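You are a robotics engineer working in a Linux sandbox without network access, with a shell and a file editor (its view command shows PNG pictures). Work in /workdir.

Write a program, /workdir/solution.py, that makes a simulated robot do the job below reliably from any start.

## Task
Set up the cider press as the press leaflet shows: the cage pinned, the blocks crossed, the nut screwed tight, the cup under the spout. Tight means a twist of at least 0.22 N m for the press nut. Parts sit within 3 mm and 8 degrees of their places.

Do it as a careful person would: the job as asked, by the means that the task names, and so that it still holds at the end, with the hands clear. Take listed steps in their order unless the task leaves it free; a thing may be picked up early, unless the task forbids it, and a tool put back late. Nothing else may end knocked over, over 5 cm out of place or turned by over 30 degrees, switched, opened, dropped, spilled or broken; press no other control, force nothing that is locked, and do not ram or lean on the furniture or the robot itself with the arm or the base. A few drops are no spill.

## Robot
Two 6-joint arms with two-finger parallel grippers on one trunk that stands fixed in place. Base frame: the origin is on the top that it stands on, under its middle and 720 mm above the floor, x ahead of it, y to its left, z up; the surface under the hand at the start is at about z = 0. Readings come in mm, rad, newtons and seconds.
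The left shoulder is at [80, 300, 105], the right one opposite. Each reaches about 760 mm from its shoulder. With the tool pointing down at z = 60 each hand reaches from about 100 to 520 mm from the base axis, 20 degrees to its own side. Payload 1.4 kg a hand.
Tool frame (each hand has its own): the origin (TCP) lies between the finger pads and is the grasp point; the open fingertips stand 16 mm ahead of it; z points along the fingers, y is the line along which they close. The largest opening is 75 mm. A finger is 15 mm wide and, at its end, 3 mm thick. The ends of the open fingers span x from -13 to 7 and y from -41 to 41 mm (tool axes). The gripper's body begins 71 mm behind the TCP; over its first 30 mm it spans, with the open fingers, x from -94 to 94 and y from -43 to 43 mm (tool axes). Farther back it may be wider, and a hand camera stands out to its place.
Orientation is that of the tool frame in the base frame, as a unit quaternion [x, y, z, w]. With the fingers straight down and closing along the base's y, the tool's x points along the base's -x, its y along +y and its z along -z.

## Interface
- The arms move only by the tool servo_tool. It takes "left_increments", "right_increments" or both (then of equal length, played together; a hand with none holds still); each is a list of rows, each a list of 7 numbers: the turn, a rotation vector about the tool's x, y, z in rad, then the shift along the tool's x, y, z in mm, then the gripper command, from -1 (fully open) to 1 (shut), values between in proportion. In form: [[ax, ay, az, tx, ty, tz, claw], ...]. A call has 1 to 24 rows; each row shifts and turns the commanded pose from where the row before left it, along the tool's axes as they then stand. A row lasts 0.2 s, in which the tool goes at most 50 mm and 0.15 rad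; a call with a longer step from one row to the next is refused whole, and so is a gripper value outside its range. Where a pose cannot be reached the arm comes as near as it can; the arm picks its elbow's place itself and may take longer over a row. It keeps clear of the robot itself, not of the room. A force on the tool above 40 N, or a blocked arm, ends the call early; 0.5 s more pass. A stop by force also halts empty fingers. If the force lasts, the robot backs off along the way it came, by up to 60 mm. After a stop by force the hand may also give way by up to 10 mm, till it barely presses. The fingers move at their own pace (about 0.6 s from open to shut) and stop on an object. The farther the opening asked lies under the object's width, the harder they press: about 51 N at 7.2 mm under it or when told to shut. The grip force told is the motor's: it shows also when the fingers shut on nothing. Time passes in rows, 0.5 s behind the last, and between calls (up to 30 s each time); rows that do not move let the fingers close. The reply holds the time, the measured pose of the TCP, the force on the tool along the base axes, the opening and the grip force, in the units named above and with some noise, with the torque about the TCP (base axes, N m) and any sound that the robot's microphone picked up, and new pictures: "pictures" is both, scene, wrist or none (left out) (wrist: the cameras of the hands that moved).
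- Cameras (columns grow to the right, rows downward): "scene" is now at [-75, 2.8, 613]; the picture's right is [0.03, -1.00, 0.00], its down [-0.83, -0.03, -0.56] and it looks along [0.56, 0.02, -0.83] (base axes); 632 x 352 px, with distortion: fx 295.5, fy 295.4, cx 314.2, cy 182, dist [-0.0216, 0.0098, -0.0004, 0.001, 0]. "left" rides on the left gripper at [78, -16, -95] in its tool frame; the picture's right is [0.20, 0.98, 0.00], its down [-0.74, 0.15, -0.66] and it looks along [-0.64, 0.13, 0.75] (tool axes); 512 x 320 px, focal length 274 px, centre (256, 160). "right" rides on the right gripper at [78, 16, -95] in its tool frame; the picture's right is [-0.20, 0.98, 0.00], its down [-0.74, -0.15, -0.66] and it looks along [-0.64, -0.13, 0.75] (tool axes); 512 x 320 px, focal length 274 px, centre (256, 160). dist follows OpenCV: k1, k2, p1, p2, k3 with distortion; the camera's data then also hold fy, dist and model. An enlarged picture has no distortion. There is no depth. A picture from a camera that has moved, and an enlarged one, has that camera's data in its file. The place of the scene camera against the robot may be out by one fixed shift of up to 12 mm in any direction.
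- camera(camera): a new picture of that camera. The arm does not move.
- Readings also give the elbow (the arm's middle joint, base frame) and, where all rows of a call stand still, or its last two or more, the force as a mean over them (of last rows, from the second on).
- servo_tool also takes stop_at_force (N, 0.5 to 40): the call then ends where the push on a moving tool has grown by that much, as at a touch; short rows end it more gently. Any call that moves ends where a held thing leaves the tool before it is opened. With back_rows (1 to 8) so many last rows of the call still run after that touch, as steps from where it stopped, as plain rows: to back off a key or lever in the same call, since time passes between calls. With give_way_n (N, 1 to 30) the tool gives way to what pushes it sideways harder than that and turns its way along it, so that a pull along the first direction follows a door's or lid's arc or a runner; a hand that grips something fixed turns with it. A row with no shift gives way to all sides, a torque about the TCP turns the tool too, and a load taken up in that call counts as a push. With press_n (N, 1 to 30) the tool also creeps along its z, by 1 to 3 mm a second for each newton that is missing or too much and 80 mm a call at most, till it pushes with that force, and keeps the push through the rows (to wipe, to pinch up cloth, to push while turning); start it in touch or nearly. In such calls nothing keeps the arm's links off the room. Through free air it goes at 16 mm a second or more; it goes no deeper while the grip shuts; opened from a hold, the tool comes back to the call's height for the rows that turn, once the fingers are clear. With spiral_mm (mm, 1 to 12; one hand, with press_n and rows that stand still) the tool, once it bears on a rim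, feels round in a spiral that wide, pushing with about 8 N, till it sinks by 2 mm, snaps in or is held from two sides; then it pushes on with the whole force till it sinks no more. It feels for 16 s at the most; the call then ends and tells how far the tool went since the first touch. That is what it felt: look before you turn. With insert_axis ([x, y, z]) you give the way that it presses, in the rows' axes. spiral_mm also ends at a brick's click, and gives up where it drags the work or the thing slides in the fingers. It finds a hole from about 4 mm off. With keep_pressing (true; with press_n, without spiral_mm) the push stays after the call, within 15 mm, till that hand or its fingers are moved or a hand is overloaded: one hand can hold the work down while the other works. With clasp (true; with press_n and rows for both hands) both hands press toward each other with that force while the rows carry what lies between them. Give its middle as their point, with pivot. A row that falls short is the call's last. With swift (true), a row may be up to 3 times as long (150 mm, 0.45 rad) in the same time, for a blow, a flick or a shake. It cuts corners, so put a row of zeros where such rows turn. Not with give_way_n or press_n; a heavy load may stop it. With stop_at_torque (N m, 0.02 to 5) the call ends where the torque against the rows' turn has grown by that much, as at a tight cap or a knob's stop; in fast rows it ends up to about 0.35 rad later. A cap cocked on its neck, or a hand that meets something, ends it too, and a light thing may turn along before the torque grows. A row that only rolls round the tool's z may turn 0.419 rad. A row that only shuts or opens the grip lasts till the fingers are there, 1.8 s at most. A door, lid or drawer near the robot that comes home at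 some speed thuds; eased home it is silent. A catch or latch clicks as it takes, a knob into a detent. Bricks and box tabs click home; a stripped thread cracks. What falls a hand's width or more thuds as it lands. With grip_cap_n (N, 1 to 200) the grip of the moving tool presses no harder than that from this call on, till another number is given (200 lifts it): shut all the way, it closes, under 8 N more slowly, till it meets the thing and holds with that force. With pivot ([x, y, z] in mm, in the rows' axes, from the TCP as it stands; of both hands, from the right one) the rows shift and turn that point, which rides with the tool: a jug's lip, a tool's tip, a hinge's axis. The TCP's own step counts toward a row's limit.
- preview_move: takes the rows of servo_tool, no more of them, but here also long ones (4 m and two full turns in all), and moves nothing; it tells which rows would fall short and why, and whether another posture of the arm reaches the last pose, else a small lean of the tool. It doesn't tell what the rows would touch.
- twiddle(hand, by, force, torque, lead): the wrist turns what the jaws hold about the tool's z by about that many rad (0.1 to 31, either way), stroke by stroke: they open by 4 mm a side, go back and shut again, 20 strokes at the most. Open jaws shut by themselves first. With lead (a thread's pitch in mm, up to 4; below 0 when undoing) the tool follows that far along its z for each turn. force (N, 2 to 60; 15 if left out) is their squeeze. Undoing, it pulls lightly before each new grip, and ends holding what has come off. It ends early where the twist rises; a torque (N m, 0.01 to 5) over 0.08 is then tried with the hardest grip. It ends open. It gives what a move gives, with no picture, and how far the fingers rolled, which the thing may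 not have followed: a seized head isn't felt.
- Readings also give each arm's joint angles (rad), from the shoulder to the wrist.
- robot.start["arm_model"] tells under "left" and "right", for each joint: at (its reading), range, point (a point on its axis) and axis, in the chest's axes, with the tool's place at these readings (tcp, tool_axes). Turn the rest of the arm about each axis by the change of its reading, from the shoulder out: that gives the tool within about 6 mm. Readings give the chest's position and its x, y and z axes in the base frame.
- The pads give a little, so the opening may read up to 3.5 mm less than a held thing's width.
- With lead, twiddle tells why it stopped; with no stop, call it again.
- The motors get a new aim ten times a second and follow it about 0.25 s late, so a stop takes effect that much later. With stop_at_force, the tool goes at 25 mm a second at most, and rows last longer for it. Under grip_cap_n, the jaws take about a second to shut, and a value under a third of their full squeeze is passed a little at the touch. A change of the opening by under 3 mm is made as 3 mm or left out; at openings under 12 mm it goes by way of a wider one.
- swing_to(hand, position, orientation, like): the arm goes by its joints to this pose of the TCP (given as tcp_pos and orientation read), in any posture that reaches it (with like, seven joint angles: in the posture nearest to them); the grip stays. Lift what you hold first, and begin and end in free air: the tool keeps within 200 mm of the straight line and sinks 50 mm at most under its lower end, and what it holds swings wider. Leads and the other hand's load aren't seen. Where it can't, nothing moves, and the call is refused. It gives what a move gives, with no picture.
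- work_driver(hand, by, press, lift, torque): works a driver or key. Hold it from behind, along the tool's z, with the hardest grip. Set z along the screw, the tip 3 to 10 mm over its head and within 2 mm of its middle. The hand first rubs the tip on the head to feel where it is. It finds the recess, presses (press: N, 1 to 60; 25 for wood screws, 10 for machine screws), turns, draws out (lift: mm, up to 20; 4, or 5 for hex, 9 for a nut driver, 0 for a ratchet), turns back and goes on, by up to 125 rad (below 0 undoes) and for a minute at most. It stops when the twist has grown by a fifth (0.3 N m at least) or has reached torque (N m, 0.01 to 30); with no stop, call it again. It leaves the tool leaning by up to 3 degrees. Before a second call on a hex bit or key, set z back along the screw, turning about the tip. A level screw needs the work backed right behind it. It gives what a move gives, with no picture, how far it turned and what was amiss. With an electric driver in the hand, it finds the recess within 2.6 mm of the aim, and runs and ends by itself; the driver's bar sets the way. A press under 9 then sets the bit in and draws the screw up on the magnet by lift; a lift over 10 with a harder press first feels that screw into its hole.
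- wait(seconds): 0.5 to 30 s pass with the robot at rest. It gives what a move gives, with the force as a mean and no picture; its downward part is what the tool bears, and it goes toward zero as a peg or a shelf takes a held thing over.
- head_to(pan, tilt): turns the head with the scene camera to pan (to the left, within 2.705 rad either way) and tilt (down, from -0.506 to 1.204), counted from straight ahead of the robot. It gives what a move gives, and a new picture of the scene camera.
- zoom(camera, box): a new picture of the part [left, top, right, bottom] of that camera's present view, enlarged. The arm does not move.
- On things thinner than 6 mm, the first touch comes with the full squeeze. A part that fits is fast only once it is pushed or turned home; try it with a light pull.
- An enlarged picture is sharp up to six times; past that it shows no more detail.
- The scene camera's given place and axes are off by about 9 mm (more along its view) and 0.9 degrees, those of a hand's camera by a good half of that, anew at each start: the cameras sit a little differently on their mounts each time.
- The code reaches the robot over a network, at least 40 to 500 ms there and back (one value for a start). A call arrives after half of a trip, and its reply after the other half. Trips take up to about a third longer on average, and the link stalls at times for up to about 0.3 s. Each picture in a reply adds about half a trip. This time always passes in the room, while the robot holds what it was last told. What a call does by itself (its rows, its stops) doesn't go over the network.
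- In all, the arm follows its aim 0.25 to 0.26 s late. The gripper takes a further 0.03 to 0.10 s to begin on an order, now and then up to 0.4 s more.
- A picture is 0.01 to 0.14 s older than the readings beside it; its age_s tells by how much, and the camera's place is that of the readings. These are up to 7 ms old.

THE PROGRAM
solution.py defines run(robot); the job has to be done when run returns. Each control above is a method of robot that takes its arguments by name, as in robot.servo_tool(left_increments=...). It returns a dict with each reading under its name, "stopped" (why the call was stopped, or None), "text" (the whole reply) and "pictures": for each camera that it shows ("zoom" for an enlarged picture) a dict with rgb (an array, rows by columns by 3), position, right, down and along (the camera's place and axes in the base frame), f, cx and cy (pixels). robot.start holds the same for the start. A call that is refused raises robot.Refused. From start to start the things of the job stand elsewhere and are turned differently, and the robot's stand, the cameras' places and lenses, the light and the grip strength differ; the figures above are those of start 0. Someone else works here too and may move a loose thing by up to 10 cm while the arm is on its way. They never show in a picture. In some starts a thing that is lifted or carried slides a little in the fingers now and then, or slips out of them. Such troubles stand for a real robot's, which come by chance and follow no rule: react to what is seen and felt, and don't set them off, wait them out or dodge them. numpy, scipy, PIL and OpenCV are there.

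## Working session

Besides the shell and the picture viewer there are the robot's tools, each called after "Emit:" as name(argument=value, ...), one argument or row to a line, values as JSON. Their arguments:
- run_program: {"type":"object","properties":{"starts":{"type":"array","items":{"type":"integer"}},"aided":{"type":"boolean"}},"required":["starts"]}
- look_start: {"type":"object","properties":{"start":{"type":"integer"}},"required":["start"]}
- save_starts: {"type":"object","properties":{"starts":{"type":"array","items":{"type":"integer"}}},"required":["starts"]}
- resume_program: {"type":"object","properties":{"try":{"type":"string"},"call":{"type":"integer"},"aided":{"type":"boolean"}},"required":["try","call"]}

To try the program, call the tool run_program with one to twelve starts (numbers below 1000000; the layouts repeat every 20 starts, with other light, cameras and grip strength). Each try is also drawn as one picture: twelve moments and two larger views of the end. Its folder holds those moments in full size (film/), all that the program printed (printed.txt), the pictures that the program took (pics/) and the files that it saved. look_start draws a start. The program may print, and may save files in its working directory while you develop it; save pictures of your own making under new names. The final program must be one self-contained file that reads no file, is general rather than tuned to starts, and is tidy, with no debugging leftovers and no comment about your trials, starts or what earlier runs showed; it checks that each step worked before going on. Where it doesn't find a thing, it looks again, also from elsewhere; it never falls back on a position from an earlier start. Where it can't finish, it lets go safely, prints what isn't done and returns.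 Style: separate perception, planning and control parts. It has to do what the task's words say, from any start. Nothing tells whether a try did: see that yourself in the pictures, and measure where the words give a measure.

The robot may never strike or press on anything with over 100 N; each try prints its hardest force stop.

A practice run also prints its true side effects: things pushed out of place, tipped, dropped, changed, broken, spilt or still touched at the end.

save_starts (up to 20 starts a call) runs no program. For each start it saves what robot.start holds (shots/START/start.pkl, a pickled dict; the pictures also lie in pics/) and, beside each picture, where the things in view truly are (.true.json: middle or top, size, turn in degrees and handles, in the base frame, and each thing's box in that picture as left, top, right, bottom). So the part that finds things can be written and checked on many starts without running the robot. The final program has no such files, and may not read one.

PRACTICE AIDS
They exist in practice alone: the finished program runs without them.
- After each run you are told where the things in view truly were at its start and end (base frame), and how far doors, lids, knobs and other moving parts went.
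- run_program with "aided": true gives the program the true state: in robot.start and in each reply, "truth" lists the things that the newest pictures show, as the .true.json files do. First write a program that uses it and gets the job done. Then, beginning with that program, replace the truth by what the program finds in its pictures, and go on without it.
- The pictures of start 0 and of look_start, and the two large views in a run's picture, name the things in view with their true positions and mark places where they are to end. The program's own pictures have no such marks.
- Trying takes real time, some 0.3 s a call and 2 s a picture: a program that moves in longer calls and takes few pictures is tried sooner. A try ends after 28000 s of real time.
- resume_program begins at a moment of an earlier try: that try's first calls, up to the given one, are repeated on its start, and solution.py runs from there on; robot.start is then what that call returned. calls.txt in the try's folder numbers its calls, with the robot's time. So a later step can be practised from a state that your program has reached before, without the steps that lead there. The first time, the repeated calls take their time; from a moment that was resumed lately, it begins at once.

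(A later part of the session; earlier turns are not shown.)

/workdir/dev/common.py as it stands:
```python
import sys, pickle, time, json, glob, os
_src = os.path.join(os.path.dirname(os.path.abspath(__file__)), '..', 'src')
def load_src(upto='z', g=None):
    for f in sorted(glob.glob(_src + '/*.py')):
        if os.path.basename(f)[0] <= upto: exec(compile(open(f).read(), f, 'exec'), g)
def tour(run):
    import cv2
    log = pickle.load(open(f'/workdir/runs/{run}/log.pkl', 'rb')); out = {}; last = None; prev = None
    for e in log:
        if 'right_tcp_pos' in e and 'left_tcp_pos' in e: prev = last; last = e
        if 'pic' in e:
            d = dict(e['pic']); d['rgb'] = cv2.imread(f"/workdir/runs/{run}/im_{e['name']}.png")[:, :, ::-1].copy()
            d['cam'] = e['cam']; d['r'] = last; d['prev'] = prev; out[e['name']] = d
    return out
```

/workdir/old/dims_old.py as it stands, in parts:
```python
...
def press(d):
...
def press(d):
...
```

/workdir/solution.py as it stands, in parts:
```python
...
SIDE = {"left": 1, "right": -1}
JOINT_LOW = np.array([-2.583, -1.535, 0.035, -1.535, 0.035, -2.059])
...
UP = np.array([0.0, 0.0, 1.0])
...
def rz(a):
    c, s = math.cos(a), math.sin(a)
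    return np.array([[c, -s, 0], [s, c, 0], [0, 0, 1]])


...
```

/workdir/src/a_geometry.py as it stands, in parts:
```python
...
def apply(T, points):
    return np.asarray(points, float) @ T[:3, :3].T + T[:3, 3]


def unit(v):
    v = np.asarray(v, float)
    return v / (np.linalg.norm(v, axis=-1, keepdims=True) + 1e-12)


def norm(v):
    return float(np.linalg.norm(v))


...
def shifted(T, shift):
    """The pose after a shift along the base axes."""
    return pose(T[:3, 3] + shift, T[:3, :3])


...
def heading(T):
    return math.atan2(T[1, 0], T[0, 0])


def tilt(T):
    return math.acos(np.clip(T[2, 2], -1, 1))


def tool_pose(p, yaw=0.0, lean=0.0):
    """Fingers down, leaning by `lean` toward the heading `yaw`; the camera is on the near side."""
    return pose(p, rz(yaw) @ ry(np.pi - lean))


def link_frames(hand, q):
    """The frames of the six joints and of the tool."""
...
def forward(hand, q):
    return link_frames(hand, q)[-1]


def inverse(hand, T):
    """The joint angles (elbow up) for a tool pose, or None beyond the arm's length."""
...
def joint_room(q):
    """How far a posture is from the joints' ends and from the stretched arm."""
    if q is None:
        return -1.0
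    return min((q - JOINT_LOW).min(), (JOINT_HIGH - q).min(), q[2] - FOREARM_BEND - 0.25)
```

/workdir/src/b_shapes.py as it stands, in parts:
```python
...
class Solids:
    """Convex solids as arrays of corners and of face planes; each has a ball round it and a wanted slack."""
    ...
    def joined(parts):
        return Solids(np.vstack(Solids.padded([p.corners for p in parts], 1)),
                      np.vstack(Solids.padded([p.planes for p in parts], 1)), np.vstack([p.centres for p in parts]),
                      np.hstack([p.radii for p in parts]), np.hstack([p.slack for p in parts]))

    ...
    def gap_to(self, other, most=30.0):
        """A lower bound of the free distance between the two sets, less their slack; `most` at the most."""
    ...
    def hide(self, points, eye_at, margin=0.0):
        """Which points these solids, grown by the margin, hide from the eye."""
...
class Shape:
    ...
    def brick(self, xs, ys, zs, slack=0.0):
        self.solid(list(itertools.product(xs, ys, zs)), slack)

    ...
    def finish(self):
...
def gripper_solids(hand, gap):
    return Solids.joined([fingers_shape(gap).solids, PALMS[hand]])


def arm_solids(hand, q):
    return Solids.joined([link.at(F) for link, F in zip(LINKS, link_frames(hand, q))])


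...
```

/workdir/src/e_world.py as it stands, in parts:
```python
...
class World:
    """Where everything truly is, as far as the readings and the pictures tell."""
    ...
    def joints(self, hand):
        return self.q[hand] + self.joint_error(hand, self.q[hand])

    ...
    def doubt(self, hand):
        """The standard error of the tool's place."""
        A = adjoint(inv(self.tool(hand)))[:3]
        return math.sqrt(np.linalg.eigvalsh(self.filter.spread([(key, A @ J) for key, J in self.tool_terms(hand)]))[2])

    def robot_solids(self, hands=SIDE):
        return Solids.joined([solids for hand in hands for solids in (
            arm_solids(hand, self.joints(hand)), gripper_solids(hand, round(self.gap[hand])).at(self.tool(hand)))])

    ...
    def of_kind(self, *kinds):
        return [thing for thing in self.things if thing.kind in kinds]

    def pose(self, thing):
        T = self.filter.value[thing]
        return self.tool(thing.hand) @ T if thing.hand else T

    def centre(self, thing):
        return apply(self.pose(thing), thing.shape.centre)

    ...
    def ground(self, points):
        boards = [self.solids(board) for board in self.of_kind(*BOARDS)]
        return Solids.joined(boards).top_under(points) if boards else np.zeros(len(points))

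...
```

```bash
cd /workdir; ls runs/007_start0 runs/007_start0/pics; cat runs/007_start0/calls.txt | head -30 | cut -c1-200; python3 -c "
import cv2,numpy as np,glob,pickle
a=cv2.imread('runs/007_start0/im_l0.png')
for f in sorted(glob.glob('runs/007_start0/pics/*.png')):
    b=cv2.imread(f)
    if b.shape==a.shape and abs(a.astype(int)-b).max()<30: print(f,abs(a.astype(int)-b).max())
L=pickle.load(open('runs/007_start0/log.pkl','rb'))
for e in L:
    if e.get('stopped'): print(e['stopped']); print(e['text']); break
print(L[0]['text']); print(L[0].keys())
L=pickle.load(open('runs/007_start4/log.pkl','rb'))
for e in L:
    if e.get('stopped'): print(e['stopped']); print(e['text']); break
"; cat runs/007_start0/printed.txt | head -20
```

```text
runs/007_start0:
calls.txt
film
film.png
im_l0.png
im_l1.png
im_l2.png
im_l3.png
im_m0.png
im_m1.png
im_m2.png
im_m3.png
im_m4.png
im_m5.png
im_r0.png
im_r1.png
im_r2.png
im_r3.png
im_s.png
log.pkl
pics
printed.txt
solution.py

runs/007_start0/pics:
000_left.json
000_left.png
000_right.json
000_right.png
000_scene.json
000_scene.png
003_scene.json
003_scene.png
004_zoom.json
004_zoom.png
005_zoom.json
005_zoom.png
006_zoom.json
006_zoom.png
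007_zoom.json
007_zoom.png
008_zoom.json
008_zoom.png
009_zoom.json
009_zoom.png
010_zoom.json
010_zoom.png
012_left.json
012_left.png
013_right.json
013_right.png
016_left.json
016_left.png
017_right.json
017_right.png
019_left.json
019_left.png
020_right.json
020_right.png
022_left.json
022_left.png
023_right.json
023_right.png
1 1.6 s servo_tool
2 3.7 s servo_tool
3 4.8 s head_to
4 5.0 s zoom
5 5.2 s zoom
6 5.4 s zoom
7 5.6 s zoom
8 5.8 s zoom
9 6.0 s zoom
10 6.4 s zoom
11 9.3 s servo_tool
12 9.4 s camera
13 9.6 s camera
14 11.4 s servo_tool
15 11.5 s camera
16 11.7 s camera
17 13.4 s servo_tool
18 13.6 s camera
19 13.8 s camera
20 15.5 s servo_tool
21 15.6 s camera
22 15.8 s camera
23 19.2 s servo_tool
24 20.0 s servo_tool
25 20.9 s servo_tool
26 21.7 s servo_tool
27 22.5 s servo_tool
28 23.4 s servo_tool
29 24.2 s servo_tool
30 25.1 s servo_tool
runs/007_start0/pics/012_left.png 0
clock: 1.6
left_tcp_pos: [396.9, 297.0, 181.7]
left_orientation: [-0.002, 0.977, -0.002, 0.211]
left_ft_force: [2.5, 0.2, 2.3]
left_wrist_torque: [-0.01, 0.03, 0.03]
left_finger_gap: 74.9
left_grip_force: 0.0
left_joint angles: [0.007, 0.04, 0.0, 1.573, 1.105, 1.569, 0.01]
left_elbow: [91.1, 300.1, 368.9]
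right_tcp_pos: [399.3, -296.1, 187.1]
right_orientation: [-0.001, 0.979, 0.002, 0.205]
right_ft_force: [2.8, 0.9, 1.5]
right_wrist_torque: [-0.04, 0.07, -0.01]
right_finger_gap: 74.9
right_grip_force: 0.2
right_joint angles: [0.01, 0.065, 0.0, 1.52, 1.143, 1.571, 0.009]
right_elbow: [97.0, -300.2, 368.1]
left joints allow a turn about the tool's z of: [2.094, -2.094]
right joints allow a turn about the tool's z of: [2.094, -2.094]
chest position: [0.1, -0.1, 105.0]
chest axes: [[1.0, 0.0, 0.0], [0.0, 1.0, 0.0], [0.0, 0.0, 1.0]]
head pan, tilt: [0.031, 0.976]
dict_keys(['stopped', 'text', 'clock', 'left_tcp_pos', 'left_orientation', 'left_ft_force', 'left_wrist_torque', 'left_finger_gap', 'left_grip_force', 'left_joint angles', 'left_elbow', 'right_tcp_pos', 'right_orientation', 'right_ft_force', 'right_wrist_torque', 'right_finger_gap', 'right_grip_force', 'right_joint angles', 'right_elbow', "left joints allow a turn about the tool's z of", "right joints allow a turn about the tool's z of", 'chest position', 'chest axes', 'head pan, tilt', 'call', 'real', 'tag'])
stopped in row 5 (left hand): the force on the tool changed by as much as was asked; the commanded pose now lies on the row's line, as far along as the tool got
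clock: 41.0
left_tcp_pos: [236.7, -59.2, 246.1]
left_orientation: [0.436, 0.789, -0.212, 0.377]
left_ft_force: [-0.5, 0.9, -2.3]
left_wrist_torque: [-0.05, -0.03, -0.01]
left_finger_gap: 75.0
left_grip_force: 0.0
left_joint angles: [1.147, -0.086, 0.0, 1.642, 0.695, 1.672, 0.089]
left_elbow: [58.9, 302.1, 368.0]
right_tcp_pos: [341.5, -269.8, 200.3]
right_orientation: [-0.148, 0.986, 0.01, 0.077]
right_ft_force: [0.8, -0.7, -0.3]
right_wrist_torque: [0.0, 0.0, 0.03]
right_finger_gap: 0.0
right_grip_force: 42.6
right_joint angles: [0.119, 0.108, 0.0, 1.393, 1.487, 1.546, -0.178]
right_elbow: [107.9, -293.8, 366.9]
left joints allow a turn about the tool's z of: [2.094, -1.92]
chest position: [0.1, 0.0, 104.9]
chest axes: [[1.0, 0.0, 0.0], [0.0, 1.0, 0.0], [0.0, 0.0, 1.0]]
head pan, tilt: [0.0, 1.0]
stopped in row 5 (left hand): the force on the tool changed by as much as was asked; the commanded pose now lies on the row's line, as far along as the tool got
```

```bash
cd /workdir; cat > src/g_plan.py <<'EOF'


# ======================================================================================
# Planning: grips, places and routes
# ======================================================================================

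PARK = np.array([0.0, -0.55, 1.65, 0.65, np.pi / 2, 0.0])
LEANS = np.radians(np.arange(-45, 46, 7.5))
PICK_ROOM, RELEASE_ROOM = 16, 8  # how much wider than the thing the fingers open


class Trouble(Exception):
    """A step did not go as planned."""


def room_solids():
    """The table top and the shelves beside it."""
    s = Shape()
    s.brick((-300, 900), (-900, 900), (-200, 0), slack=-2.5)
    s.brick((-300, 900), (-900, -650), (0, 900))
    return Solids.joined([s.finish().solids, STAND])


ROOM = room_solids()


def turns(count):
    return [pose(R=rz(2 * np.pi * n / count)) for n in range(count)]


def spins(kind):
    """The turns after which a thing is the same for the hand."""
    return turns(kind.folds or 24)


class Grip:
    """A way to hold a thing: the tool's pose in the thing's frame, and the width between the pads."""

    def __init__(self, tool, width, cost=0.0):
        self.tool, self.width, self.cost = tool, width, cost

    def opening(self, room):
        return min(round(self.width + room), 75)


def holds(kind):
    """Where the pads may take a thing: (point, heading of the fingers' flat side, width, cost)."""
    if kind in HALVES:
        return [((70.26 * math.cos(a), 70.26 * math.sin(a), 85 - depth), a + side, 10, 0.7 * (a - np.pi / 2) ** 2 + 3 / depth)
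                for a in np.radians(np.arange(10, 180, 20)) for side in (np.pi / 2, -np.pi / 2) for depth in (8, 11)]
    if kind is LID:
        return [((0, KNOB_Y, 21.5), heading(T), 15, 0) for T in turns(24)]
    if kind is BLOCK:
        return [((x, 0, 13), 0, 22, (x / 40) ** 2) for x in (0, 12, -12, 22, -22, 32, -32)]
    if kind is PLATE:
        return [((x, 0, 6.5), 0, 48, (x / 30) ** 2) for x in (0, 10, -10, 20, -20, 30, -30)]
    height, heading_, width = {PIN: (62, 0, 17), WASHER: (5.5, 0, 35), NUT: (15, 0, 31), CUP: (27, 0, 54)}[kind]
    return [((0, 0, height), heading_, width, 0)]


@functools.lru_cache(None)
def grips(kind):
    found = []
    for ((x, y, z), yaw, width, cost), lean in itertools.product(holds(kind), LEANS):
        under_pad = 5.7 * abs(math.sin(lean)) + 4 * math.cos(lean)
        tool = tool_pose([x, y, max(z, under_pad + 1.2)], yaw, lean) @ pose(-PAD)
        if gripper_solids("left", width + 1).at(tool).gap_to(kind.shape.solids, 2) > -1.2:
            found.append(Grip(tool, width, cost + (lean - 0.1) ** 2))
    return found


def approach(T):
    """The two poses by which the open hand comes to a grip, the farther one first."""
    closing = T[:3, 1]
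    near = shifted(T, 24 * unit(UP - closing[2] * closing))
    return [shifted(near, 20 * UP - 20 * T[:3, 2]), near]


def posture_cost(q):
    room = joint_room(q)
    if room < 0.06 or abs(q[4] - np.pi / 2) > 1.1:
        return np.inf
    return 12 * max(0.25 - room, 0) ** 2 + 0.15 * (q[4] - np.pi / 2) ** 2 + 0.03 * q[5] ** 2 + 0.6 * max(1.1 - q[2], 0)


def clearance(hand, q, gap, obstacles, load=None, most=30.0):
    """The free room round an arm and its load, which is given in tool axes."""
    frames = link_frames(hand, q)
    links = [link.at(F) for link, F in zip(LINKS, frames)]
    front = [solids.at(frames[-1]) for solids in (gripper_solids(hand, gap), load) if solids]
    room = min(solids.gap_to(obstacles, most) for solids in front + [Solids.joined(links[1:])])
    trunk = Solids.joined(links[:3])
    return min(room, *(solids.gap_to(trunk, most) + 8 for solids in front))


class Site:
    """Where a thing is taken up or put down: its equivalent poses, and the shifts by which it comes or goes."""

    def __init__(self, planner, thing, poses, way, room):
        self.thing, self.poses, self.way, self.room = thing, poses, way, room
        self.obstacles = {hand: planner.obstacles(hand, [thing]) for hand in SIDE}
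        self.reach, self.best = functools.lru_cache(None)(self.reach), functools.lru_cache(None)(self.best)

    def reach(self, hand, grip):
        """The poses that the arm reaches with this grip, as (cost, index), the cheapest first."""
        found = []
        for index, T in enumerate(self.poses):
            tool, cost = T @ grip.tool, 0.0
            if tool[2, 2] < -0.6:
                for make in (lambda: tool, lambda: approach(tool)[0], lambda: shifted(tool, self.way[0])):
                    cost = max(cost, posture_cost(inverse(hand, make()))) if cost < np.inf else cost
                found.append((cost, index))
        return sorted(f for f in found if f[0] < np.inf)

    def bound(self, hand, grip):
        return min(self.reach(hand, grip), default=[np.inf])[0]

    def clearance(self, hand, grip, T):
        tool, own = T @ grip.tool, self.thing.shape.solids.at(T)
        wide, least = grip.opening(self.room), 8.0
        checks = [(tool, wide, 0)] + [(shifted(tool, shift), round(grip.width), 0) for shift in self.way]
        for spot, gap, wanted in checks + [(spot, wide, wanted) for spot, wanted in zip(approach(tool), (5, 2))]:
            q = inverse(hand, spot)
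            least = min(least, -1 if q is None else clearance(hand, q, gap, self.obstacles[hand], most=14) - wanted)
            if least < 0:
                return least
        return min(least, *(gripper_solids(hand, wide).at(spot).gap_to(own, 8) + 1.5 for spot in (tool, approach(tool)[1])))

    def best(self, hand, grip):
        """The cost and the pose with which this grip does best here."""
        best = (np.inf, None)
        for cost, index in self.reach(hand, grip):
            if cost >= best[0]:
                break
            room = self.clearance(hand, grip, self.poses[index])
            cost += 0.06 * max(5 - room, 0) ** 2 if room > 0 else np.inf
            best = min(best, (cost, index), key=lambda b: b[0])
        return best


def cheapest(sites, choices, limit=np.inf, count=1):
    """The few (cost, hand, grip) that do best at all these sites."""
    bounds = []
    for hand, grip in choices:
        bound = grip.cost
        for site in sites:
            bound += site.bound(hand, grip) if bound < limit else 0
        bounds.append((bound, hand, grip))
    found = []
    for bound, hand, grip in sorted(bounds, key=lambda b: b[0]):
        if bound >= (found[-1][0] if len(found) == count else limit):
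            break
        cost = grip.cost
        for site in sites:
            cost += site.best(hand, grip)[0] if cost < limit else 0
        if cost < limit:
            found = sorted(found + [(cost, hand, grip)], key=lambda f: f[0])[:count]
    return found


class Transfer:
    """One hand takes a thing; `spot` is where it puts it down to take it anew, if it has to."""

    def __init__(self, cost, hand, grip, pick, spot=None):
        self.cost, self.hand, self.grip, self.thing, self.spot = cost, hand, grip, pick.thing, spot
        self.spin = spins(self.thing.kind)[pick.best(hand, grip)[1]]


class Planner:
    REGRIP_COST = 1.6

    def __init__(self, world):
        self.world = world

    def obstacles(self, hand, apart=(), parked=True):
        """What an arm has to keep clear of. The other arm counts as parked, or else as it stands."""
        world, other = self.world, next(h for h in SIDE if h != hand)
        parts = [ROOM] + ([arm_solids(other, PARK)] if parked else [world.robot_solids([other])])
        for thing in world.things:
            if thing not in apart and not thing.hand:
                solids = world.solids(thing)
                solids.slack = solids.slack - 2.5 * (thing.kind in BOARDS)
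                parts.append(solids)
        return Solids.joined(parts)

    def lift(self, thing):
        """The shifts by which a thing leaves its place, the last one first."""
        T = self.world.pose(thing)
        if thing.kind is PIN and tilt(T) < 0.3:
            return [55 * T[:3, 2], 36 * T[:3, 2]]
        return [40 * UP, 15 * UP]

    def pick_site(self, thing):
        return Site(self, thing, [self.world.pose(thing) @ spin for spin in spins(thing.kind)], self.lift(thing), PICK_ROOM)

    def spot_site(self, thing, spot, room=PICK_ROOM):
        return Site(self, thing, [spot @ spin for spin in spins(thing.kind)], [40 * UP, 10 * UP], room)

    def spots(self, thing):
        """Free and level places where a thing may be put down: a few for each heading."""
        world, shape = self.world, thing.shape
        others = Solids.joined([STAND] + [world.solids(t) for t in world.things if t is not thing and t.kind not in BOARDS])
        grid = np.array([[x, y, 0.0] for x in range(150, 500, 25) for y in range(-450, 451, 25)])
        foot = shape.skin[shape.skin[:, 2] < 5][::3]
        for turn in turns(12)[:12 // (thing.kind.folds or 12)]:
            taken = []
            for middle, count in (([290, 40, 0], 3), (world.centre(thing) * [1, 1, 0], 5)):
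                for point in grid[np.argsort(np.linalg.norm(grid - middle, axis=1))[:250]]:
                    if len(taken) < count and all(norm(point - other) > 60 for other in taken):
                        T = shifted(turn, point - apply(turn, shape.centre * [1, 1, 0]))
                        if shape.solids.at(shifted(T, 5 * UP)).gap_to(others, 16) > 15:
                            heights = np.array([world.ground(apply(T, foot) + 10 * spin[:3, 0]) for spin in turns(4)])
                            if np.ptp(heights) < 2.5:
                                taken.append(point)
                                yield shifted(T, heights.mean() * UP)

    def transfer(self, thing, place, avoid=()):
        """The best way to bring a thing to a site, with a stop on the table if need be; None if there is none."""
        pick = self.pick_site(thing)
        choices = [(hand, grip) for hand in SIDE for grip in grips(thing.kind) if (hand, grip) not in avoid]
        best = next((Transfer(*found, pick) for found in cheapest([place, pick], choices)), None)
        if thing.kind is PIN or (best and best.cost < self.REGRIP_COST + 1):
            return best
        firsts, seconds = ([found for hand in SIDE for found in cheapest([site], [c for c in choices if c[0] == hand], count=14)]
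                           for site in (pick, place))
        for spot in self.spots(thing) if firsts and seconds else ():
            limit = (best.cost if best else np.inf) - self.REGRIP_COST
            site = self.spot_site(thing, spot)
            for later, _, _ in cheapest([site, place], [f[1:] for f in seconds], limit - min(f[0] for f in firsts)):
                for cost, hand, grip in cheapest([site, pick], [f[1:] for f in firsts], limit - later):
                    best = Transfer(cost + later + self.REGRIP_COST, hand, grip, pick, spot)
        return best

    def route(self, hand, goal, gap, load=None):
        """Postures by which an arm gets to a goal posture with room to spare."""
        world = self.world
        start, obstacles = world.joints(hand), self.obstacles(hand, parked=False)
        solids = load and load.shape.solids.at(world.filter.value[load])
        wanted = 14 + 2 * min(world.doubt(hand), 15)

        @functools.lru_cache(None)
        def room(q):
            return clearance(hand, np.array(q), gap, obstacles, solids, wanted)

        def raised(q, by):
            return np.maximum(q - [0, by, 0, 0, 0, 0], np.minimum(JOINT_LOW + 0.6, q))

        least, best = min(room(tuple(start)), room(tuple(goal)), 6) - 2, (np.inf, None)
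        for a, b in sorted(itertools.product((0, 0.08, 0.18, 0.3, 0.45, 0.65, 0.9, 1.3), repeat=2), key=sum):
            corners, cost = [start, raised(start, a), raised(goal, b), goal], 25 * (a + b)
            for A, B in zip(corners, corners[1:]):
                steps = math.ceil(norm((B - A) * [500, 500, 400, 250, 200, 110]) / 18)
                for n in sorted(range(steps), key=lambda n: n % 4):
                    if cost < best[0]:
                        free = room(tuple(A + (B - A) * (n + 1) / steps))
                        cost += 12 * (1 - free / wanted) ** 2 if free > least else np.inf
            best = min(best, (cost, corners), key=lambda c: c[0])
        if best[1] is None:
            raise Trouble("no free route")
        return best[1]

    def view(self, hand, point, distance=330.0):
        """A posture with room to spare from which the hand's camera sees a point; None if there is none."""
        obstacles, mount = self.obstacles(hand), self.world.filter.value[hand, "mount"]
        outward = math.atan2(point[1] - 300 * SIDE[hand], point[0] - 60)
        others = [self.world.solids(t) for t in self.world.things if norm(self.world.centre(t) - point) > 60]
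        blockers, found = Solids.joined(others + [STAND]), []
        for turn, lean, far in itertools.product((0, 0.5, -0.5, 1, -1, 1.6, -1.6), (0.15, 0.4, 0.65, -0.15), (1, 0.8, 1.25)):
            T = tool_pose([0, 0, 0], outward + turn, lean)
            T = shifted(T, point - apply(T @ mount, np.array([0, 0.2, 1]) * distance * far))
            q = inverse(hand, T)
            if posture_cost(q) < np.inf and not blockers.hide(np.array([point]), apply(T, mount[:3, 3]))[0]:
                found.append((posture_cost(q) + 0.2 * abs(turn) + lean ** 2 + abs(far - 1), tuple(q)))
        wanted = 20 + 2 * min(self.world.doubt(hand), 15)
        return next((np.array(q) for _, q in sorted(found) if clearance(hand, np.array(q), 75, obstacles, most=60) > wanted), None)


class Step:
    """One part's place in the frame of the press, and the shifts (in the part's frame) by which it gets there."""

    def __init__(self, name, kind, at, yaw, way):
        self.name, self.kind, self.place, self.way = name, kind, pose(at, rz(yaw)), np.array(way, float)
        self.thing = None


LID_TOP, PLATE_TOP, WASHER_TOP = POMACE + 11.1, POMACE + 67.1, POMACE + 77.1
CUP_OUT, BLOCK_OUT = 140.5, 32.0


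def leaflet_steps():
    half_way, lid_way = [(0, 12, 78), (0, 12, 25), (0, 12, 4), (0, 0, 2.5)], [(0, 14, 54), (0, 0.5, 33), (0, 0.5, 6)]
    block_way, pin_foot = [(0, 0, 45), (0, 0, 24), (0, 0, 4)], FLOOR + HIGH_EYE[1] - PIN_SHAFT
    return [Step("the low-eyed cage half", LOW_HALF, (0, 0, FLOOR), 0, half_way),
            Step("the high-eyed cage half", HIGH_HALF, (0, 0, FLOOR), np.pi, half_way),
            *(Step("a locking pin", PIN, (x, 0, pin_foot), 0, [(0, 0, 64), (0, 0, 43)]) for x in (EYE_X, -EYE_X)),
            *(Step("a lid", LID, (0, 0, POMACE), yaw, lid_way) for yaw in (-np.pi / 2, np.pi / 2)),
            *(Step("a lower block", BLOCK, (0, y, LID_TOP), 0, block_way) for y in (BLOCK_OUT, -BLOCK_OUT)),
            *(Step("an upper block", BLOCK, (x, 0, LID_TOP + 22), np.pi / 2, block_way[::2]) for x in (BLOCK_OUT, -BLOCK_OUT)),
            Step("the thrust plate", PLATE, (0, 0, LID_TOP + 44), 0, [(0, 0, 64), (0, 0, 49), (0, 0, 5)]),
            Step("the washer", WASHER, (0, 0, PLATE_TOP), 0, [(0, 0, 52), (0, 0, 37), (0, 0, 5)]),
            Step("the press nut", NUT, (0, 0, SPINDLE_TOP - 4), 0, [(0, 0, 22), (0, 0, 7)]),
            Step("the cup", CUP, (-CUP_OUT, 0, 0), 0, [(-28, 0, 70), (-28, 0, 3), (0, 0, 3)])]
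EOF
cat > dev/plan0.py <<'EOF'
import sys; sys.path.insert(0,'/workdir/dev')
from common import *
load_src('g', globals())
np.set_printoptions(precision=2, suppress=True, linewidth=170)
BY={k.name:k for k in KINDS}
def world_of(sid):
    W=World(pickle.load(open(f'/workdir/shots/{sid}/start.pkl','rb')))
    for n,T in pickle.load(open(f'/workdir/tmp/lay{sid}.pkl','rb')): W.add(BY[n],T)
    for t in W.things:
        if t.kind in PARTS:
            pts=apply(W.pose(t),t.shape.skin); W.filter.value[t]=shifted(W.pose(t),-UP*(pts[:,2]-W.ground(pts).clip(max=17 if t.kind is PLATE else 10)).min())
    return W
if __name__=='__main__':
  print({k.name:len(grips(k)) for k in PARTS}, forward('right',PARK)[:3,3])
  for sid in map(int,sys.argv[1:]):
    W=world_of(sid); P=Planner(W); press=W.pose(W.of_kind(PRESS)[0]); print('--',sid,press[:3,3]); used=[]
    for st in leaflet_steps():
        G=press@st.place; cands=[t for t in W.of_kind(st.kind) if t not in used]
        if not cands: print('   none',st.name); continue
        th=cands[0]; used.append(th); line=''
        for n in range(3):
            t0=time.time(); site=Site(P,th,[G@s for s in (turns(24) if st.kind is NUT else spins(st.kind))],st.way@G[:3,:3].T,RELEASE_ROOM)
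            tr=P.transfer(th,site)
            if tr is None: line+=' NO PLAN pick %d place %d'%tuple(len(cheapest([s],[(h,g) for h in SIDE for g in grips(th.kind)],count=3)) for s in (P.pick_site(th),site)); break
            c=apply(tr.grip.tool,PAD); line+=' | %s %.1f L%.0f at%s %.1fs'%(tr.hand[0],tr.cost,np.degrees(np.arcsin(-tr.grip.tool[2,0])),c.round(0)[:2],time.time()-t0)
            if tr.spot is None: break
            line+=' via %s %.0f'%(tr.spot[:2,3].round(0),np.degrees(heading(tr.spot))); W.filter.value[th]=tr.spot
        print('   %-10s'%st.name[-10:],line); W.filter.value[th]=G
EOF
timeout 550 python3 dev/plan0.py 0 1
```

```text
{'high-eyed half': 146, 'low-eyed half': 196, 'plate': 91, 'nut': 13, 'cup': 2, 'block': 91, 'lid': 312, 'washer': 13, 'pin': 13} [ 361.65 -300.    408.56]
-- 0 [ 248.45 -104.87    0.14]
    cage half  | l 0.8 L23 at[24. 66.] 0.1s
    cage half  | l 1.7 L38 at[45. 54.] 0.0s
   ocking pin  | r 0.5 L38 at[0. 0.] 0.1s
   ocking pin  | l 0.3 L30 at[0. 0.] 0.1s
   a lid       | r 2.0 L-22 at[ 0. 34.] 0.1s
   a lid       | r 2.2 L7 at[ 0. 34.] 1.8s via [ 341. -452.] 30 | r 0.6 L38 at[ 0. 34.] 0.2s
   ower block  NO PLAN pick 3 place 0
   ower block  NO PLAN pick 3 place 0
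   pper block  | r 1.0 L-30 at[12.  0.] 0.1s
   pper block  | r 1.1 L-30 at[12.  0.] 0.1s
   rust plate  | r 0.8 L38 at[10.  0.] 0.0s
   the washer  | r 1.2 L30 at[0. 0.] 0.5s
    press nut  NO PLAN pick 0 place 3
   the cup     | l 3.4 L-38 at[0. 0.] 0.2s via [225.  50.] 0 | r 1.0 L-38 at[0. 0.] 0.1s
-- 1 [ 284.24 -143.03    0.12]
    cage half  | l 1.2 L38 at[24. 66.] 0.1s
    cage half  | l 2.2 L38 at[61. 35.] 0.0s
   ocking pin  | r 0.3 L38 at[0. 0.] 0.1s
   ocking pin  | r 0.2 L30 at[0. 0.] 0.1s
   a lid       | r 3.8 L7 at[ 0. 34.] 1.0s via [241.  52.] 150 | r 2.1 L-22 at[ 0. 34.] 0.1s
   a lid       | r 2.5 L-22 at[ 0. 34.] 0.1s
   ower block  NO PLAN pick 3 place 0
   ower block  NO PLAN pick 3 place 0
   pper block  | r 2.5 L0 at[0. 0.] 0.5s via [225.  50.] 120 | l 0.8 L45 at[-22.   0.] 0.0s
   pper block  | r 2.5 L0 at[0. 0.] 0.3s via [225.  50.] 120 | l 0.8 L38 at[-22.   0.] 0.0s
   rust plate  | r 0.5 L30 at[0. 0.] 0.0s
   the washer  | r 1.2 L30 at[0. 0.] 0.3s
    press nut  NO PLAN pick 0 place 3
   the cup     NO PLAN pick 2 place 0
```

```bash
cd /workdir; sed -i 's/CUP: (27, 0, 54)/CUP: (27, 0, 56)/' src/g_plan.py; cat > dev/plan1.py <<'EOF'
from plan0 import *
def why(W,site,hand,grip,T):
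    tool=T@grip.tool; wide=grip.opening(site.room); out=[]
    for nm,spot,gap in [('at',tool,wide)]+[('way',shifted(tool,s),round(grip.width)) for s in site.way]+[('app',s,wide) for s in approach(tool)]:
        q=inverse(hand,spot); g=gripper_solids(hand,gap).at(spot)
        r=sorted([(g.gap_to(W.solids(t))+2.5*(t.kind in BOARDS),t.kind.name[:4]) for t in W.things if t is not site.thing]+[(g.gap_to(ROOM),'room')]+[(arm_solids(hand,q).gap_to(W.solids(t)),'A'+t.kind.name[:4]) for t in W.things if t is not site.thing]+[(g.gap_to(Solids.joined([l.at(F) for l,F in zip(LINKS[:3],link_frames(hand,q))]))+8,'self')])[0]
        out.append('%s %.1f %s'%(nm,*r))
    return ' '.join(out)+' own %.1f'%gripper_solids(hand,wide).at(tool).gap_to(site.thing.shape.solids.at(T))
if __name__=='__main__':
    W=world_of(int(sys.argv[1])); P=Planner(W); press=W.pose(W.of_kind(PRESS)[0]); used=[]
    for i,st in enumerate(leaflet_steps()):
        G=press@st.place; th=[t for t in W.of_kind(st.kind) if t not in used][0]; used.append(th)
        if i==int(sys.argv[2]):
            site=Site(P,th,[G@s for s in (turns(24) if st.kind is NUT else spins(st.kind))],st.way@G[:3,:3].T,RELEASE_ROOM) if sys.argv[3]=='place' else P.pick_site(th)
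            R=[]
            for h in SIDE:
                for g in grips(th.kind):
                    for c,k in site.reach(h,g): R.append((site.clearance(h,g,site.poses[k]),c,h,g,k))
            for r,c,h,g,k in sorted(R,key=lambda r:-r[0])[:12]:
                print('%.1f %.1f'%(r,c),h[0],'L%.0f'%np.degrees(np.arcsin(-g.tool[2,0])),apply(g.tool,PAD).round(0),k,why(W,site,h,g,site.poses[k]))
        W.filter.value[th]=G
EOF
cd dev; python3 plan1.py 0 6 place;  python3 plan1.py 0 12 pick
```

```text
-0.1 0.5 l L45 [-22.   0.  13.] 0 at -0.1 low- way 9.5 pres way 9.5 pres way 2.8 low- app 22.8 pres app 8.8 pres own 3.5
-0.1 0.1 r L45 [-22.   0.  13.] 0 at -0.1 low- way 9.5 pres way 9.5 pres way 2.8 low- app 22.8 pres app 8.8 pres own 3.5
-1.0 0.4 r L-22 [12.  0. 13.] 1 at -1.0 pin way 7.0 pres way 10.9 pres way 3.0 pin app 8.6 pres app 8.2 pres own 3.5
-2.0 0.2 r L38 [-32.   0.  13.] 0 at -2.0 low- way 16.1 pres way 12.3 lid way 1.0 low- app 29.3 pres app 12.3 lid own 3.7
-2.3 0.2 r L45 [-32.   0.  13.] 0 at -2.3 low- way 19.5 pres way 12.0 lid way 0.7 low- app 24.8 room app 12.0 lid own 3.7
-2.5 0.4 r L-22 [22.  0. 13.] 1 at -2.5 pin way 16.3 pres way 13.3 lid way 1.1 pin app 17.6 pres app 13.3 lid own 3.7
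-2.6 0.1 r L45 [-12.   0.  13.] 0 at -2.6 pres way 7.7 pres way 3.8 pres way -0.5 pres app 12.9 pres app 0.7 pres own 3.5
-2.6 0.4 l L45 [-12.   0.  13.] 0 at -2.6 pres way 7.7 pres way 3.8 pres way -0.5 pres app 12.9 pres app 0.7 pres own 3.5
-2.9 0.3 r L-22 [ 0.  0. 13.] 1 at -2.9 pin way 3.4 pres way 2.2 pres way 1.1 pin app 5.2 pres app -0.5 pres own 3.5
-3.6 0.1 r L38 [-22.   0.  13.] 0 at -3.6 pres way 9.0 pres way 4.7 pres way -1.1 pres app 19.6 pres app 3.2 pres own 3.7
-5.7 0.3 r L30 [-32.   0.  13.] 0 at -5.7 pres way 12.2 pres way 7.1 pres way -2.8 pres app 25.9 pres app 6.9 pres own 3.7
-7.7 0.5 r L-22 [32.  0. 13.] 1 at -7.7 low- way 23.3 pres way 13.3 lid way -3.7 low- app 26.9 pres app 13.3 lid own 3.7
-4.0 0.1 r L15 [ 0.  0. 15.] 0 at -4.0 Aleaf way -4.0 Aleaf way -4.0 Aleaf app 3.0 leaf app -3.9 Aleaf own 8.3
-14.8 0.0 r L30 [ 0.  0. 15.] 0 at -14.8 leaf way -4.4 leaf way -14.8 leaf app -8.7 leaf app -12.2 leaf own 8.2
-20.9 0.0 r L23 [ 0.  0. 15.] 0 at -20.9 Aleaf way -3.9 leaf way -13.4 Aleaf app -5.3 leaf app -8.6 Aleaf own 8.2
-24.6 0.1 r L38 [ 0.  0. 15.] 0 at -24.6 leaf way -12.2 leaf way -17.0 leaf app -4.6 leaf app -14.9 leaf own 8.2
-26.2 0.1 r L45 [ 0.  0. 15.] 0 at -26.2 leaf way -13.2 leaf way -19.3 leaf app -5.9 leaf app -22.0 leaf own 8.2
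```

```bash
cd /workdir; python3 - <<'EOF'
import re
s=open('src/g_plan.py').read()
s=s.replace("""        return [((x, 0, 13), 0, 22, (x / 40) ** 2) for x in (0, 12, -12, 22, -22, 32, -32)]""","""        return [((x, 0, z), 0, 22, (x / 45) ** 2 + z / 30) for x in range(-30, 31, 6) for z in (13, 16.5)]""")
s=s.replace("""    height, heading_, width = {PIN: (62, 0, 17), WASHER: (5.5, 0, 35), NUT: (15, 0, 31), CUP: (27, 0, 56)}[kind]
    return [((0, 0, height), heading_, width, 0)]""","""    if kind is NUT:
        return [((0, 0, 15), yaw, 31, yaw ** 2) for yaw in (0, 0.3, -0.3, 0.6, -0.6)]
    height, width = {PIN: (62, 17), WASHER: (5.5, 35), CUP: (27, 56)}[kind]
    return [((0, 0, height), 0, width, 0)]""")
s=s.replace("np.radians(np.arange(-45, 46, 7.5))","np.radians(np.arange(-48, 49, 6))").replace("RELEASE_ROOM = 16, 8","RELEASE_ROOM = 16, 6")
s=s.replace("if least < 0:","if least < -1:").replace("if room > 0 else","if room > -1 else").replace("least = min(least, -1 if q is None","least = min(least, -9 if q is None")
open('src/g_plan.py','w').write(s)
EOF
timeout 550 python3 dev/plan0.py 0 1 4 6 7 8 | cut -c1-150
```

```text
{'high-eyed half': 176, 'low-eyed half': 244, 'plate': 119, 'nut': 41, 'cup': 17, 'block': 374, 'lid': 408, 'washer': 17, 'pin': 17} [ 361.65 -300.   
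-- 0 [ 248.45 -104.87    0.14]
    cage half  | l 0.8 L24 at[24. 66.] 0.1s
    cage half  | l 2.2 L36 at[45. 54.] 0.0s
   ocking pin  | r 0.4 L42 at[0. 0.] 0.1s
   ocking pin  | l 0.3 L30 at[0. 0.] 0.1s
   a lid       | r 1.7 L-24 at[ 0. 34.] 0.1s
   a lid       | r 2.3 L0 at[ 0. 34.] 1.6s via [ 352. -441.] 60 | r 0.5 L42 at[ 0. 34.] 0.1s
   ower block  | l 1.8 L48 at[-18.   0.] 0.6s
   ower block  | r 2.7 L-24 at[12.  0.] 0.8s
   pper block  | r 1.4 L-36 at[6. 0.] 0.2s
   pper block  | r 1.6 L-36 at[6. 0.] 0.3s
   rust plate  | r 0.9 L36 at[10.  0.] 0.0s
   the washer  | r 1.2 L30 at[0. 0.] 0.5s
    press nut  NO PLAN pick 0 place 3
   the cup     | r 0.8 L48 at[0. 0.] 0.3s
-- 1 [ 284.24 -143.03    0.12]
    cage half  | l 1.4 L30 at[24. 66.] 0.1s
    cage half  | l 2.5 L18 at[ 0. 70.] 1.2s via [300.  85.] 180 | r 0.6 L24 at[ 0. 70.] 0.1s
   ocking pin  | r 0.3 L36 at[0. 0.] 0.1s
   ocking pin  | r 0.3 L30 at[0. 0.] 0.1s
   a lid       | r 2.2 L12 at[ 0. 34.] 0.1s
   a lid       | r 2.1 L-24 at[ 0. 34.] 0.1s
   ower block  | r 3.5 L6 at[0. 0.] 1.3s via [ 350. -450.] 150 | r 1.4 L48 at[-18.   0.] 0.3s
   ower block  | r 3.5 L0 at[0. 0.] 1.2s via [ 350. -425.] 150 | r 1.4 L48 at[-18.   0.] 0.3s
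   pper block  | r 3.3 L-36 at[-6.  0.] 0.8s
   pper block  | r 3.2 L6 at[0. 0.] 0.8s via [225.  50.] 90 | l 1.1 L36 at[-24.   0.] 0.2s
   rust plate  | r 0.5 L30 at[0. 0.] 0.0s
   the washer  | r 1.2 L30 at[0. 0.] 0.4s
    press nut  NO PLAN pick 0 place 3
   the cup     | l 0.6 L36 at[0. 0.] 0.3s
-- 4 [ 309.91 -155.69    0.11]
    cage half  | l 1.7 L36 at[24. 66.] 0.1s
    cage half  | l 2.5 L18 at[ 0. 70.] 1.0s via [300.  85.] 180 | r 0.6 L24 at[ 0. 70.] 0.1s
   ocking pin  | r 0.3 L36 at[0. 0.] 0.0s
   ocking pin  | r 0.3 L30 at[0. 0.] 0.1s
   a lid       | r 2.3 L12 at[ 0. 34.] 0.1s
   a lid       | r 1.8 L-24 at[ 0. 34.] 0.1s
   ower block  | r 3.5 L6 at[0. 0.] 1.3s via [250.   0.] 30 | r 1.4 L48 at[-18.   0.] 0.3s
   ower block  | r 3.4 L6 at[0. 0.] 1.2s via [ 350. -425.] 150 | r 1.4 L48 at[-18.   0.] 0.3s
   pper block  | r 3.6 L6 at[0. 0.] 1.0s via [350.   0.] 150 | l 1.4 L48 at[-18.   0.] 0.1s
   pper block  | r 3.4 L6 at[0. 0.] 0.9s via [350.   0.] 150 | l 1.2 L42 at[-24.   0.] 0.2s
   rust plate  | r 0.5 L30 at[0. 0.] 0.0s
   the washer  | l 1.7 L42 at[0. 0.] 0.2s
    press nut  | r 0.4 L36 at[0. 0.] 0.1s
   the cup     | r 0.6 L36 at[0. 0.] 0.3s
-- 6 [ 285.9  -113.25    0.12]
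    cage half  | l 1.2 L24 at[24. 66.] 0.1s
    cage half  | l 2.5 L18 at[ 0. 70.] 1.4s via [300.  85.] 180 | r 0.6 L24 at[ 0. 70.] 0.1s
   ocking pin  | r 0.3 L36 at[0. 0.] 0.1s
   ocking pin  | r 0.3 L36 at[0. 0.] 0.1s
   a lid       | r 3.1 L6 at[ 0. 34.] 1.0s via [ 277. -466.] 60 | r 1.5 L-24 at[ 0. 34.] 0.1s
   a lid       | r 0.6 L36 at[ 0. 34.] 0.2s
   ower block  | r 3.2 L36 at[-30.   0.] 0.9s
   ower block  | r 3.5 L6 at[0. 0.] 1.2s via [ 325. -400.] 0 | r 1.4 L48 at[-18.   0.] 0.3s
   pper block  | r 1.5 L-36 at[6. 0.] 0.2s
   pper block  | r 1.8 L-30 at[12.  0.] 0.2s
   rust plate  | r 0.6 L36 at[0. 0.] 0.1s
   the washer  | r 1.3 L36 at[0. 0.] 0.4s
    press nut  | r 0.4 L36 at[0. 0.] 0.1s
   the cup     | r 0.7 L42 at[0. 0.] 0.6s
-- 7 [ 277.56 -141.1     0.13]
    cage half  | l 1.3 L30 at[24. 66.] 0.1s
    cage half  | l 2.5 L12 at[ 0. 70.] 1.5s via [300. 110.] 180 | r 0.6 L24 at[ 0. 70.] 0.1s
   ocking pin  | r 0.2 L30 at[0. 0.] 0.1s
   ocking pin  | r 0.3 L36 at[0. 0.] 0.1s
   a lid       | r 2.2 L12 at[ 0. 34.] 0.1s
   a lid       | r 1.8 L-24 at[ 0. 34.] 0.1s
   ower block  | r 3.2 L36 at[-30.   0.] 0.8s
   ower block  | r 3.5 L0 at[6. 0.] 1.2s via [ 325. -375.] 0 | r 1.4 L48 at[-18.   0.] 0.3s
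   pper block  | r 2.8 L-36 at[0. 0.] 1.1s
   none an upper block
   rust plate  | r 1.1 L30 at[20.  0.] 0.1s
   the washer  | l 1.5 L42 at[0. 0.] 0.4s
    press nut  | r 0.4 L36 at[0. 0.] 0.1s
   the cup     | l 0.6 L36 at[0. 0.] 0.4s
-- 8 [ 298.91 -153.04    0.11]
    cage half  NO PLAN pick 3 place 3
    cage half  | l 2.5 L18 at[ 0. 70.] 1.1s via [300.  85.] 180 | r 0.6 L24 at[ 0. 70.] 0.1s
   ocking pin  | r 0.2 L30 at[0. 0.] 0.1s
   ocking pin  | r 0.3 L36 at[0. 0.] 0.1s
   a lid       | r 3.3 L12 at[ 0. 34.] 0.9s via [366.  27.] 150 | r 1.7 L-24 at[ 0. 34.] 0.1s
   a lid       | r 1.8 L-24 at[ 0. 34.] 0.1s
   ower block  | r 3.5 L6 at[0. 0.] 1.4s via [250.   0.] 30 | r 1.4 L48 at[-18.   0.] 0.3s
   ower block  | r 3.5 L0 at[0. 0.] 1.3s via [ 350. -425.] 150 | r 1.4 L48 at[-18.   0.] 0.2s
   pper block  | r 3.6 L0 at[0. 0.] 0.8s via [250.   0.] 60 | l 1.5 L42 at[-24.   0.] 0.1s
   pper block  | r 3.4 L12 at[0. 0.] 1.0s via [350.   0.] 150 | l 1.2 L36 at[-24.   0.] 0.2s
   rust plate  | r 0.5 L30 at[0. 0.] 0.0s
   the washer  NO PLAN pick 1 place 3
    press nut  | r 0.4 L36 at[0. 0.] 0.0s
   the cup     | r 0.5 L-6 at[0. 0.] 0.4s
```

```bash
cd /workdir; python3 - <<'EOF'
s=open('src/g_plan.py').read()
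a=s.index("def approach(T):"); b=s.index("def posture_cost(q):")
s=s[:a]+'''def raised(q, angle):
    """The posture with the whole arm swung up about the shoulder."""
    return np.maximum(q - [0, angle, 0, 0, 0, 0], np.minimum(JOINT_LOW + 0.6, q))


def near_pose(T):
    """From here the open hand goes straight to a grip."""
    closing = T[:3, 1]
    return shifted(T, 24 * unit(UP - closing[2] * closing))


def hover_pose(hand, T):
    """From here the hand's camera has a good view of a grip."""
    near = near_pose(T)
    back, q = near @ pose([0, 0, -42]), inverse(hand, near)
    return back if q is None or posture_cost(inverse(hand, back)) < np.inf else forward(hand, raised(q, 0.11))


'''+s[b:]
s=s.replace("""                for make in (lambda: tool, lambda: approach(tool)[0], lambda: shifted(tool, self.way[0])):
                    cost = max(cost, posture_cost(inverse(hand, make()))) if cost < np.inf else cost
""","""                for shift in (self.way[0], 24 * UP, 0):
                    cost = max(cost, posture_cost(inverse(hand, shifted(tool, shift)))) if cost < np.inf else cost
""")
s=s.replace("[(spot, wide, wanted) for spot, wanted in zip(approach(tool), (5, 2))]","[(near_pose(tool), wide, 2), (hover_pose(hand, tool), wide, 5)]")
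s=s.replace("(tool, approach(tool)[1])","(tool, near_pose(tool))")
s=s.replace("""        def raised(q, by):
            return np.maximum(q - [0, by, 0, 0, 0, 0], np.minimum(JOINT_LOW + 0.6, q))

""","")
s=s.replace("[(0, 0, 45), (0, 0, 24), (0, 0, 4)]","[(0, 0, 27), (0, 0, 4)]").replace("block_way[::2]","block_way")
s=s.replace("[40 * UP, 15 * UP]","[30 * UP]").replace("[40 * UP, 10 * UP]","[30 * UP]")
open('src/g_plan.py','w').write(s)
s=open('dev/plan1.py').read().replace("approach(tool)","(near_pose(tool),hover_pose(hand,tool))"); open('dev/plan1.py','w').write(s)
s=open('dev/plan0.py').read().replace("print('   %-10s'%st.name[-10:],line)","print('   %-10s'%st.name[-10:],line) if 'via' in line or 'NO' in line or tr.cost>2.2 else 0"); open('dev/plan0.py','w').write(s)
EOF
timeout 550 python3 dev/plan0.py 0 1 4 6 7 8 9 10 11 12 13 14 | cut -c1-150
```

```text
{'high-eyed half': 176, 'low-eyed half': 244, 'plate': 119, 'nut': 41, 'cup': 17, 'block': 374, 'lid': 408, 'washer': 17, 'pin': 17} [ 361.65 -300.   
-- 0 [ 248.45 -104.87    0.14]
   a lid       | r 2.2 L0 at[ 0. 34.] 1.6s via [252.  59.] 60 | l 0.6 L42 at[ 0. 34.] 0.2s
    press nut  | r 2.3 L6 at[0. 0.] 1.0s via [ 425. -150.] 90 | r 0.3 L30 at[0. 0.] 0.1s
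-- 1 [ 284.24 -143.03    0.12]
    cage half  | l 2.5 L12 at[ 0. 70.] 1.0s via [300.  85.] 180 | r 0.6 L24 at[ 0. 70.] 0.1s
   ower block  | r 3.5 L6 at[0. 0.] 1.2s via [ 350. -450.] 150 | r 1.4 L48 at[-18.   0.] 0.3s
   ower block  | r 3.1 L6 at[24.  0.] 0.5s
    press nut  NO PLAN pick 0 place 3
-- 4 [ 309.91 -155.69    0.11]
    cage half  | l 2.5 L12 at[ 0. 70.] 0.9s via [300.  85.] 180 | r 0.6 L18 at[ 0. 70.] 0.1s
   ower block  | r 3.5 L6 at[0. 0.] 1.6s via [300.  50.] 30 | r 1.4 L48 at[-18.   0.] 0.4s
   ower block  | r 3.2 L6 at[24.  0.] 0.7s
-- 6 [ 285.9  -113.25    0.12]
    cage half  | l 2.4 L36 at[61. 35.] 0.0s
   a lid       | r 3.0 L6 at[ 0. 34.] 1.3s via [ 277. -466.] 60 | r 1.4 L-24 at[ 0. 34.] 0.1s
   ower block  | r 2.8 L42 at[-18.   0.] 1.3s
   ower block  | r 3.2 L6 at[24.  0.] 0.9s
-- 7 [ 277.56 -141.1     0.13]
    cage half  | l 2.5 L12 at[ 0. 70.] 1.8s via [300. 110.] 180 | r 0.6 L24 at[ 0. 70.] 0.1s
   ower block  | r 3.1 L36 at[-30.   0.] 1.2s
   ower block  | r 3.1 L6 at[24.  0.] 0.9s
   none an upper block
-- 8 [ 298.91 -153.04    0.11]
    cage half  | l 4.9 L36 at[61. 35.] 2.1s via [330.  42.] 120 | r 0.8 L24 at[ 0. 70.] 0.1s
    cage half  | l 2.5 L12 at[ 0. 70.] 1.4s via [300.  85.] 180 | r 0.6 L24 at[ 0. 70.] 0.1s
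   a lid       | r 3.1 L6 at[ 0. 34.] 1.4s via [ 266. -477.] 30 | r 1.5 L-24 at[ 0. 34.] 0.1s
   ower block  | r 3.5 L6 at[0. 0.] 1.9s via [300.  50.] 30 | r 1.4 L48 at[-18.   0.] 0.6s
   ower block  | r 3.1 L6 at[24.  0.] 0.9s
   the washer  | l 3.7 L-48 at[0. 0.] 1.3s
-- 9 [ 294.93 -156.12    0.02]
    cage half  | l 2.5 L12 at[ 0. 70.] 1.5s via [300.  85.] 180 | r 0.6 L24 at[ 0. 70.] 0.1s
   ower block  | r 3.2 L36 at[-30.   0.] 1.3s
   ower block  | r 3.1 L6 at[24.  0.] 1.0s
   rust plate  NO PLAN pick 0 place 3
    press nut  NO PLAN pick 0 place 3
-- 10 [ 296.82 -155.27    0.14]
    cage half  | l 2.5 L12 at[ 0. 70.] 1.2s via [300.  85.] 180 | r 0.6 L24 at[ 0. 70.] 0.1s
   a lid       | r 3.2 L6 at[ 0. 34.] 1.2s via [193.  50.] -90 | r 1.6 L12 at[ 0. 34.] 0.2s
   ower block  | r 3.2 L36 at[-30.   0.] 1.1s
   ower block  | r 3.5 L6 at[-6.  0.] 1.7s via [ 375. -400.] 0 | r 1.4 L48 at[-18.   0.] 0.4s
   rust plate  | l 3.9 L42 at[-20.   0.] 1.2s via [475. -50.] 150 | r 0.5 L30 at[0. 0.] 0.1s
-- 11 [ 287.61 -117.97    0.08]
    cage half  | l 2.4 L36 at[61. 35.] 0.0s
   pper block  | r 2.5 L-18 at[30.  0.] 1.6s
-- 12 [ 276.86 -167.84    0.1 ]
    cage half  | l 2.5 L12 at[ 0. 70.] 1.9s via [300.  85.] 180 | r 0.6 L24 at[ 0. 70.] 0.1s
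   a lid       | r 3.1 L6 at[ 0. 34.] 2.3s via [198.  34.] -60 | r 1.5 L12 at[ 0. 34.] 0.3s
   ower block  | r 3.5 L6 at[0. 0.] 2.4s via [ 400. -400.] 0 | r 1.4 L48 at[-18.   0.] 0.6s
   ower block  | r 3.1 L6 at[24.  0.] 1.1s
   pper block  | r 5.9 L-18 at[24.  0.] 3.8s via [350.   0.] 150 | l 1.2 L42 at[-24.   0.] 0.5s
   rust plate  | r 2.8 L18 at[-20.   0.] 1.4s via [225.  25.] 60 | r 0.5 L36 at[0. 0.] 0.1s
-- 13 [ 295.74 -137.52    0.1 ]
   none the low-eyed cage half
    cage half  | l 2.5 L12 at[ 0. 70.] 1.3s via [300.  85.] 180 | r 0.6 L24 at[ 0. 70.] 0.1s
   ower block  | r 3.2 L6 at[24.  0.] 1.0s
-- 14 [ 297.58 -166.56    0.1 ]
    cage half  | l 2.5 L12 at[ 0. 70.] 1.5s via [300.  85.] 180 | r 0.6 L24 at[ 0. 70.] 0.1s
   ower block  | r 3.5 L6 at[0. 0.] 2.1s via [300.  50.] 30 | r 1.4 L48 at[-18.   0.] 0.5s
   ower block  | r 3.5 L-6 at[6. 0.] 1.7s via [250.   0.] 30 | r 1.4 L48 at[-18.   0.] 0.5s
   rust plate  NO PLAN pick 0 place 3
```

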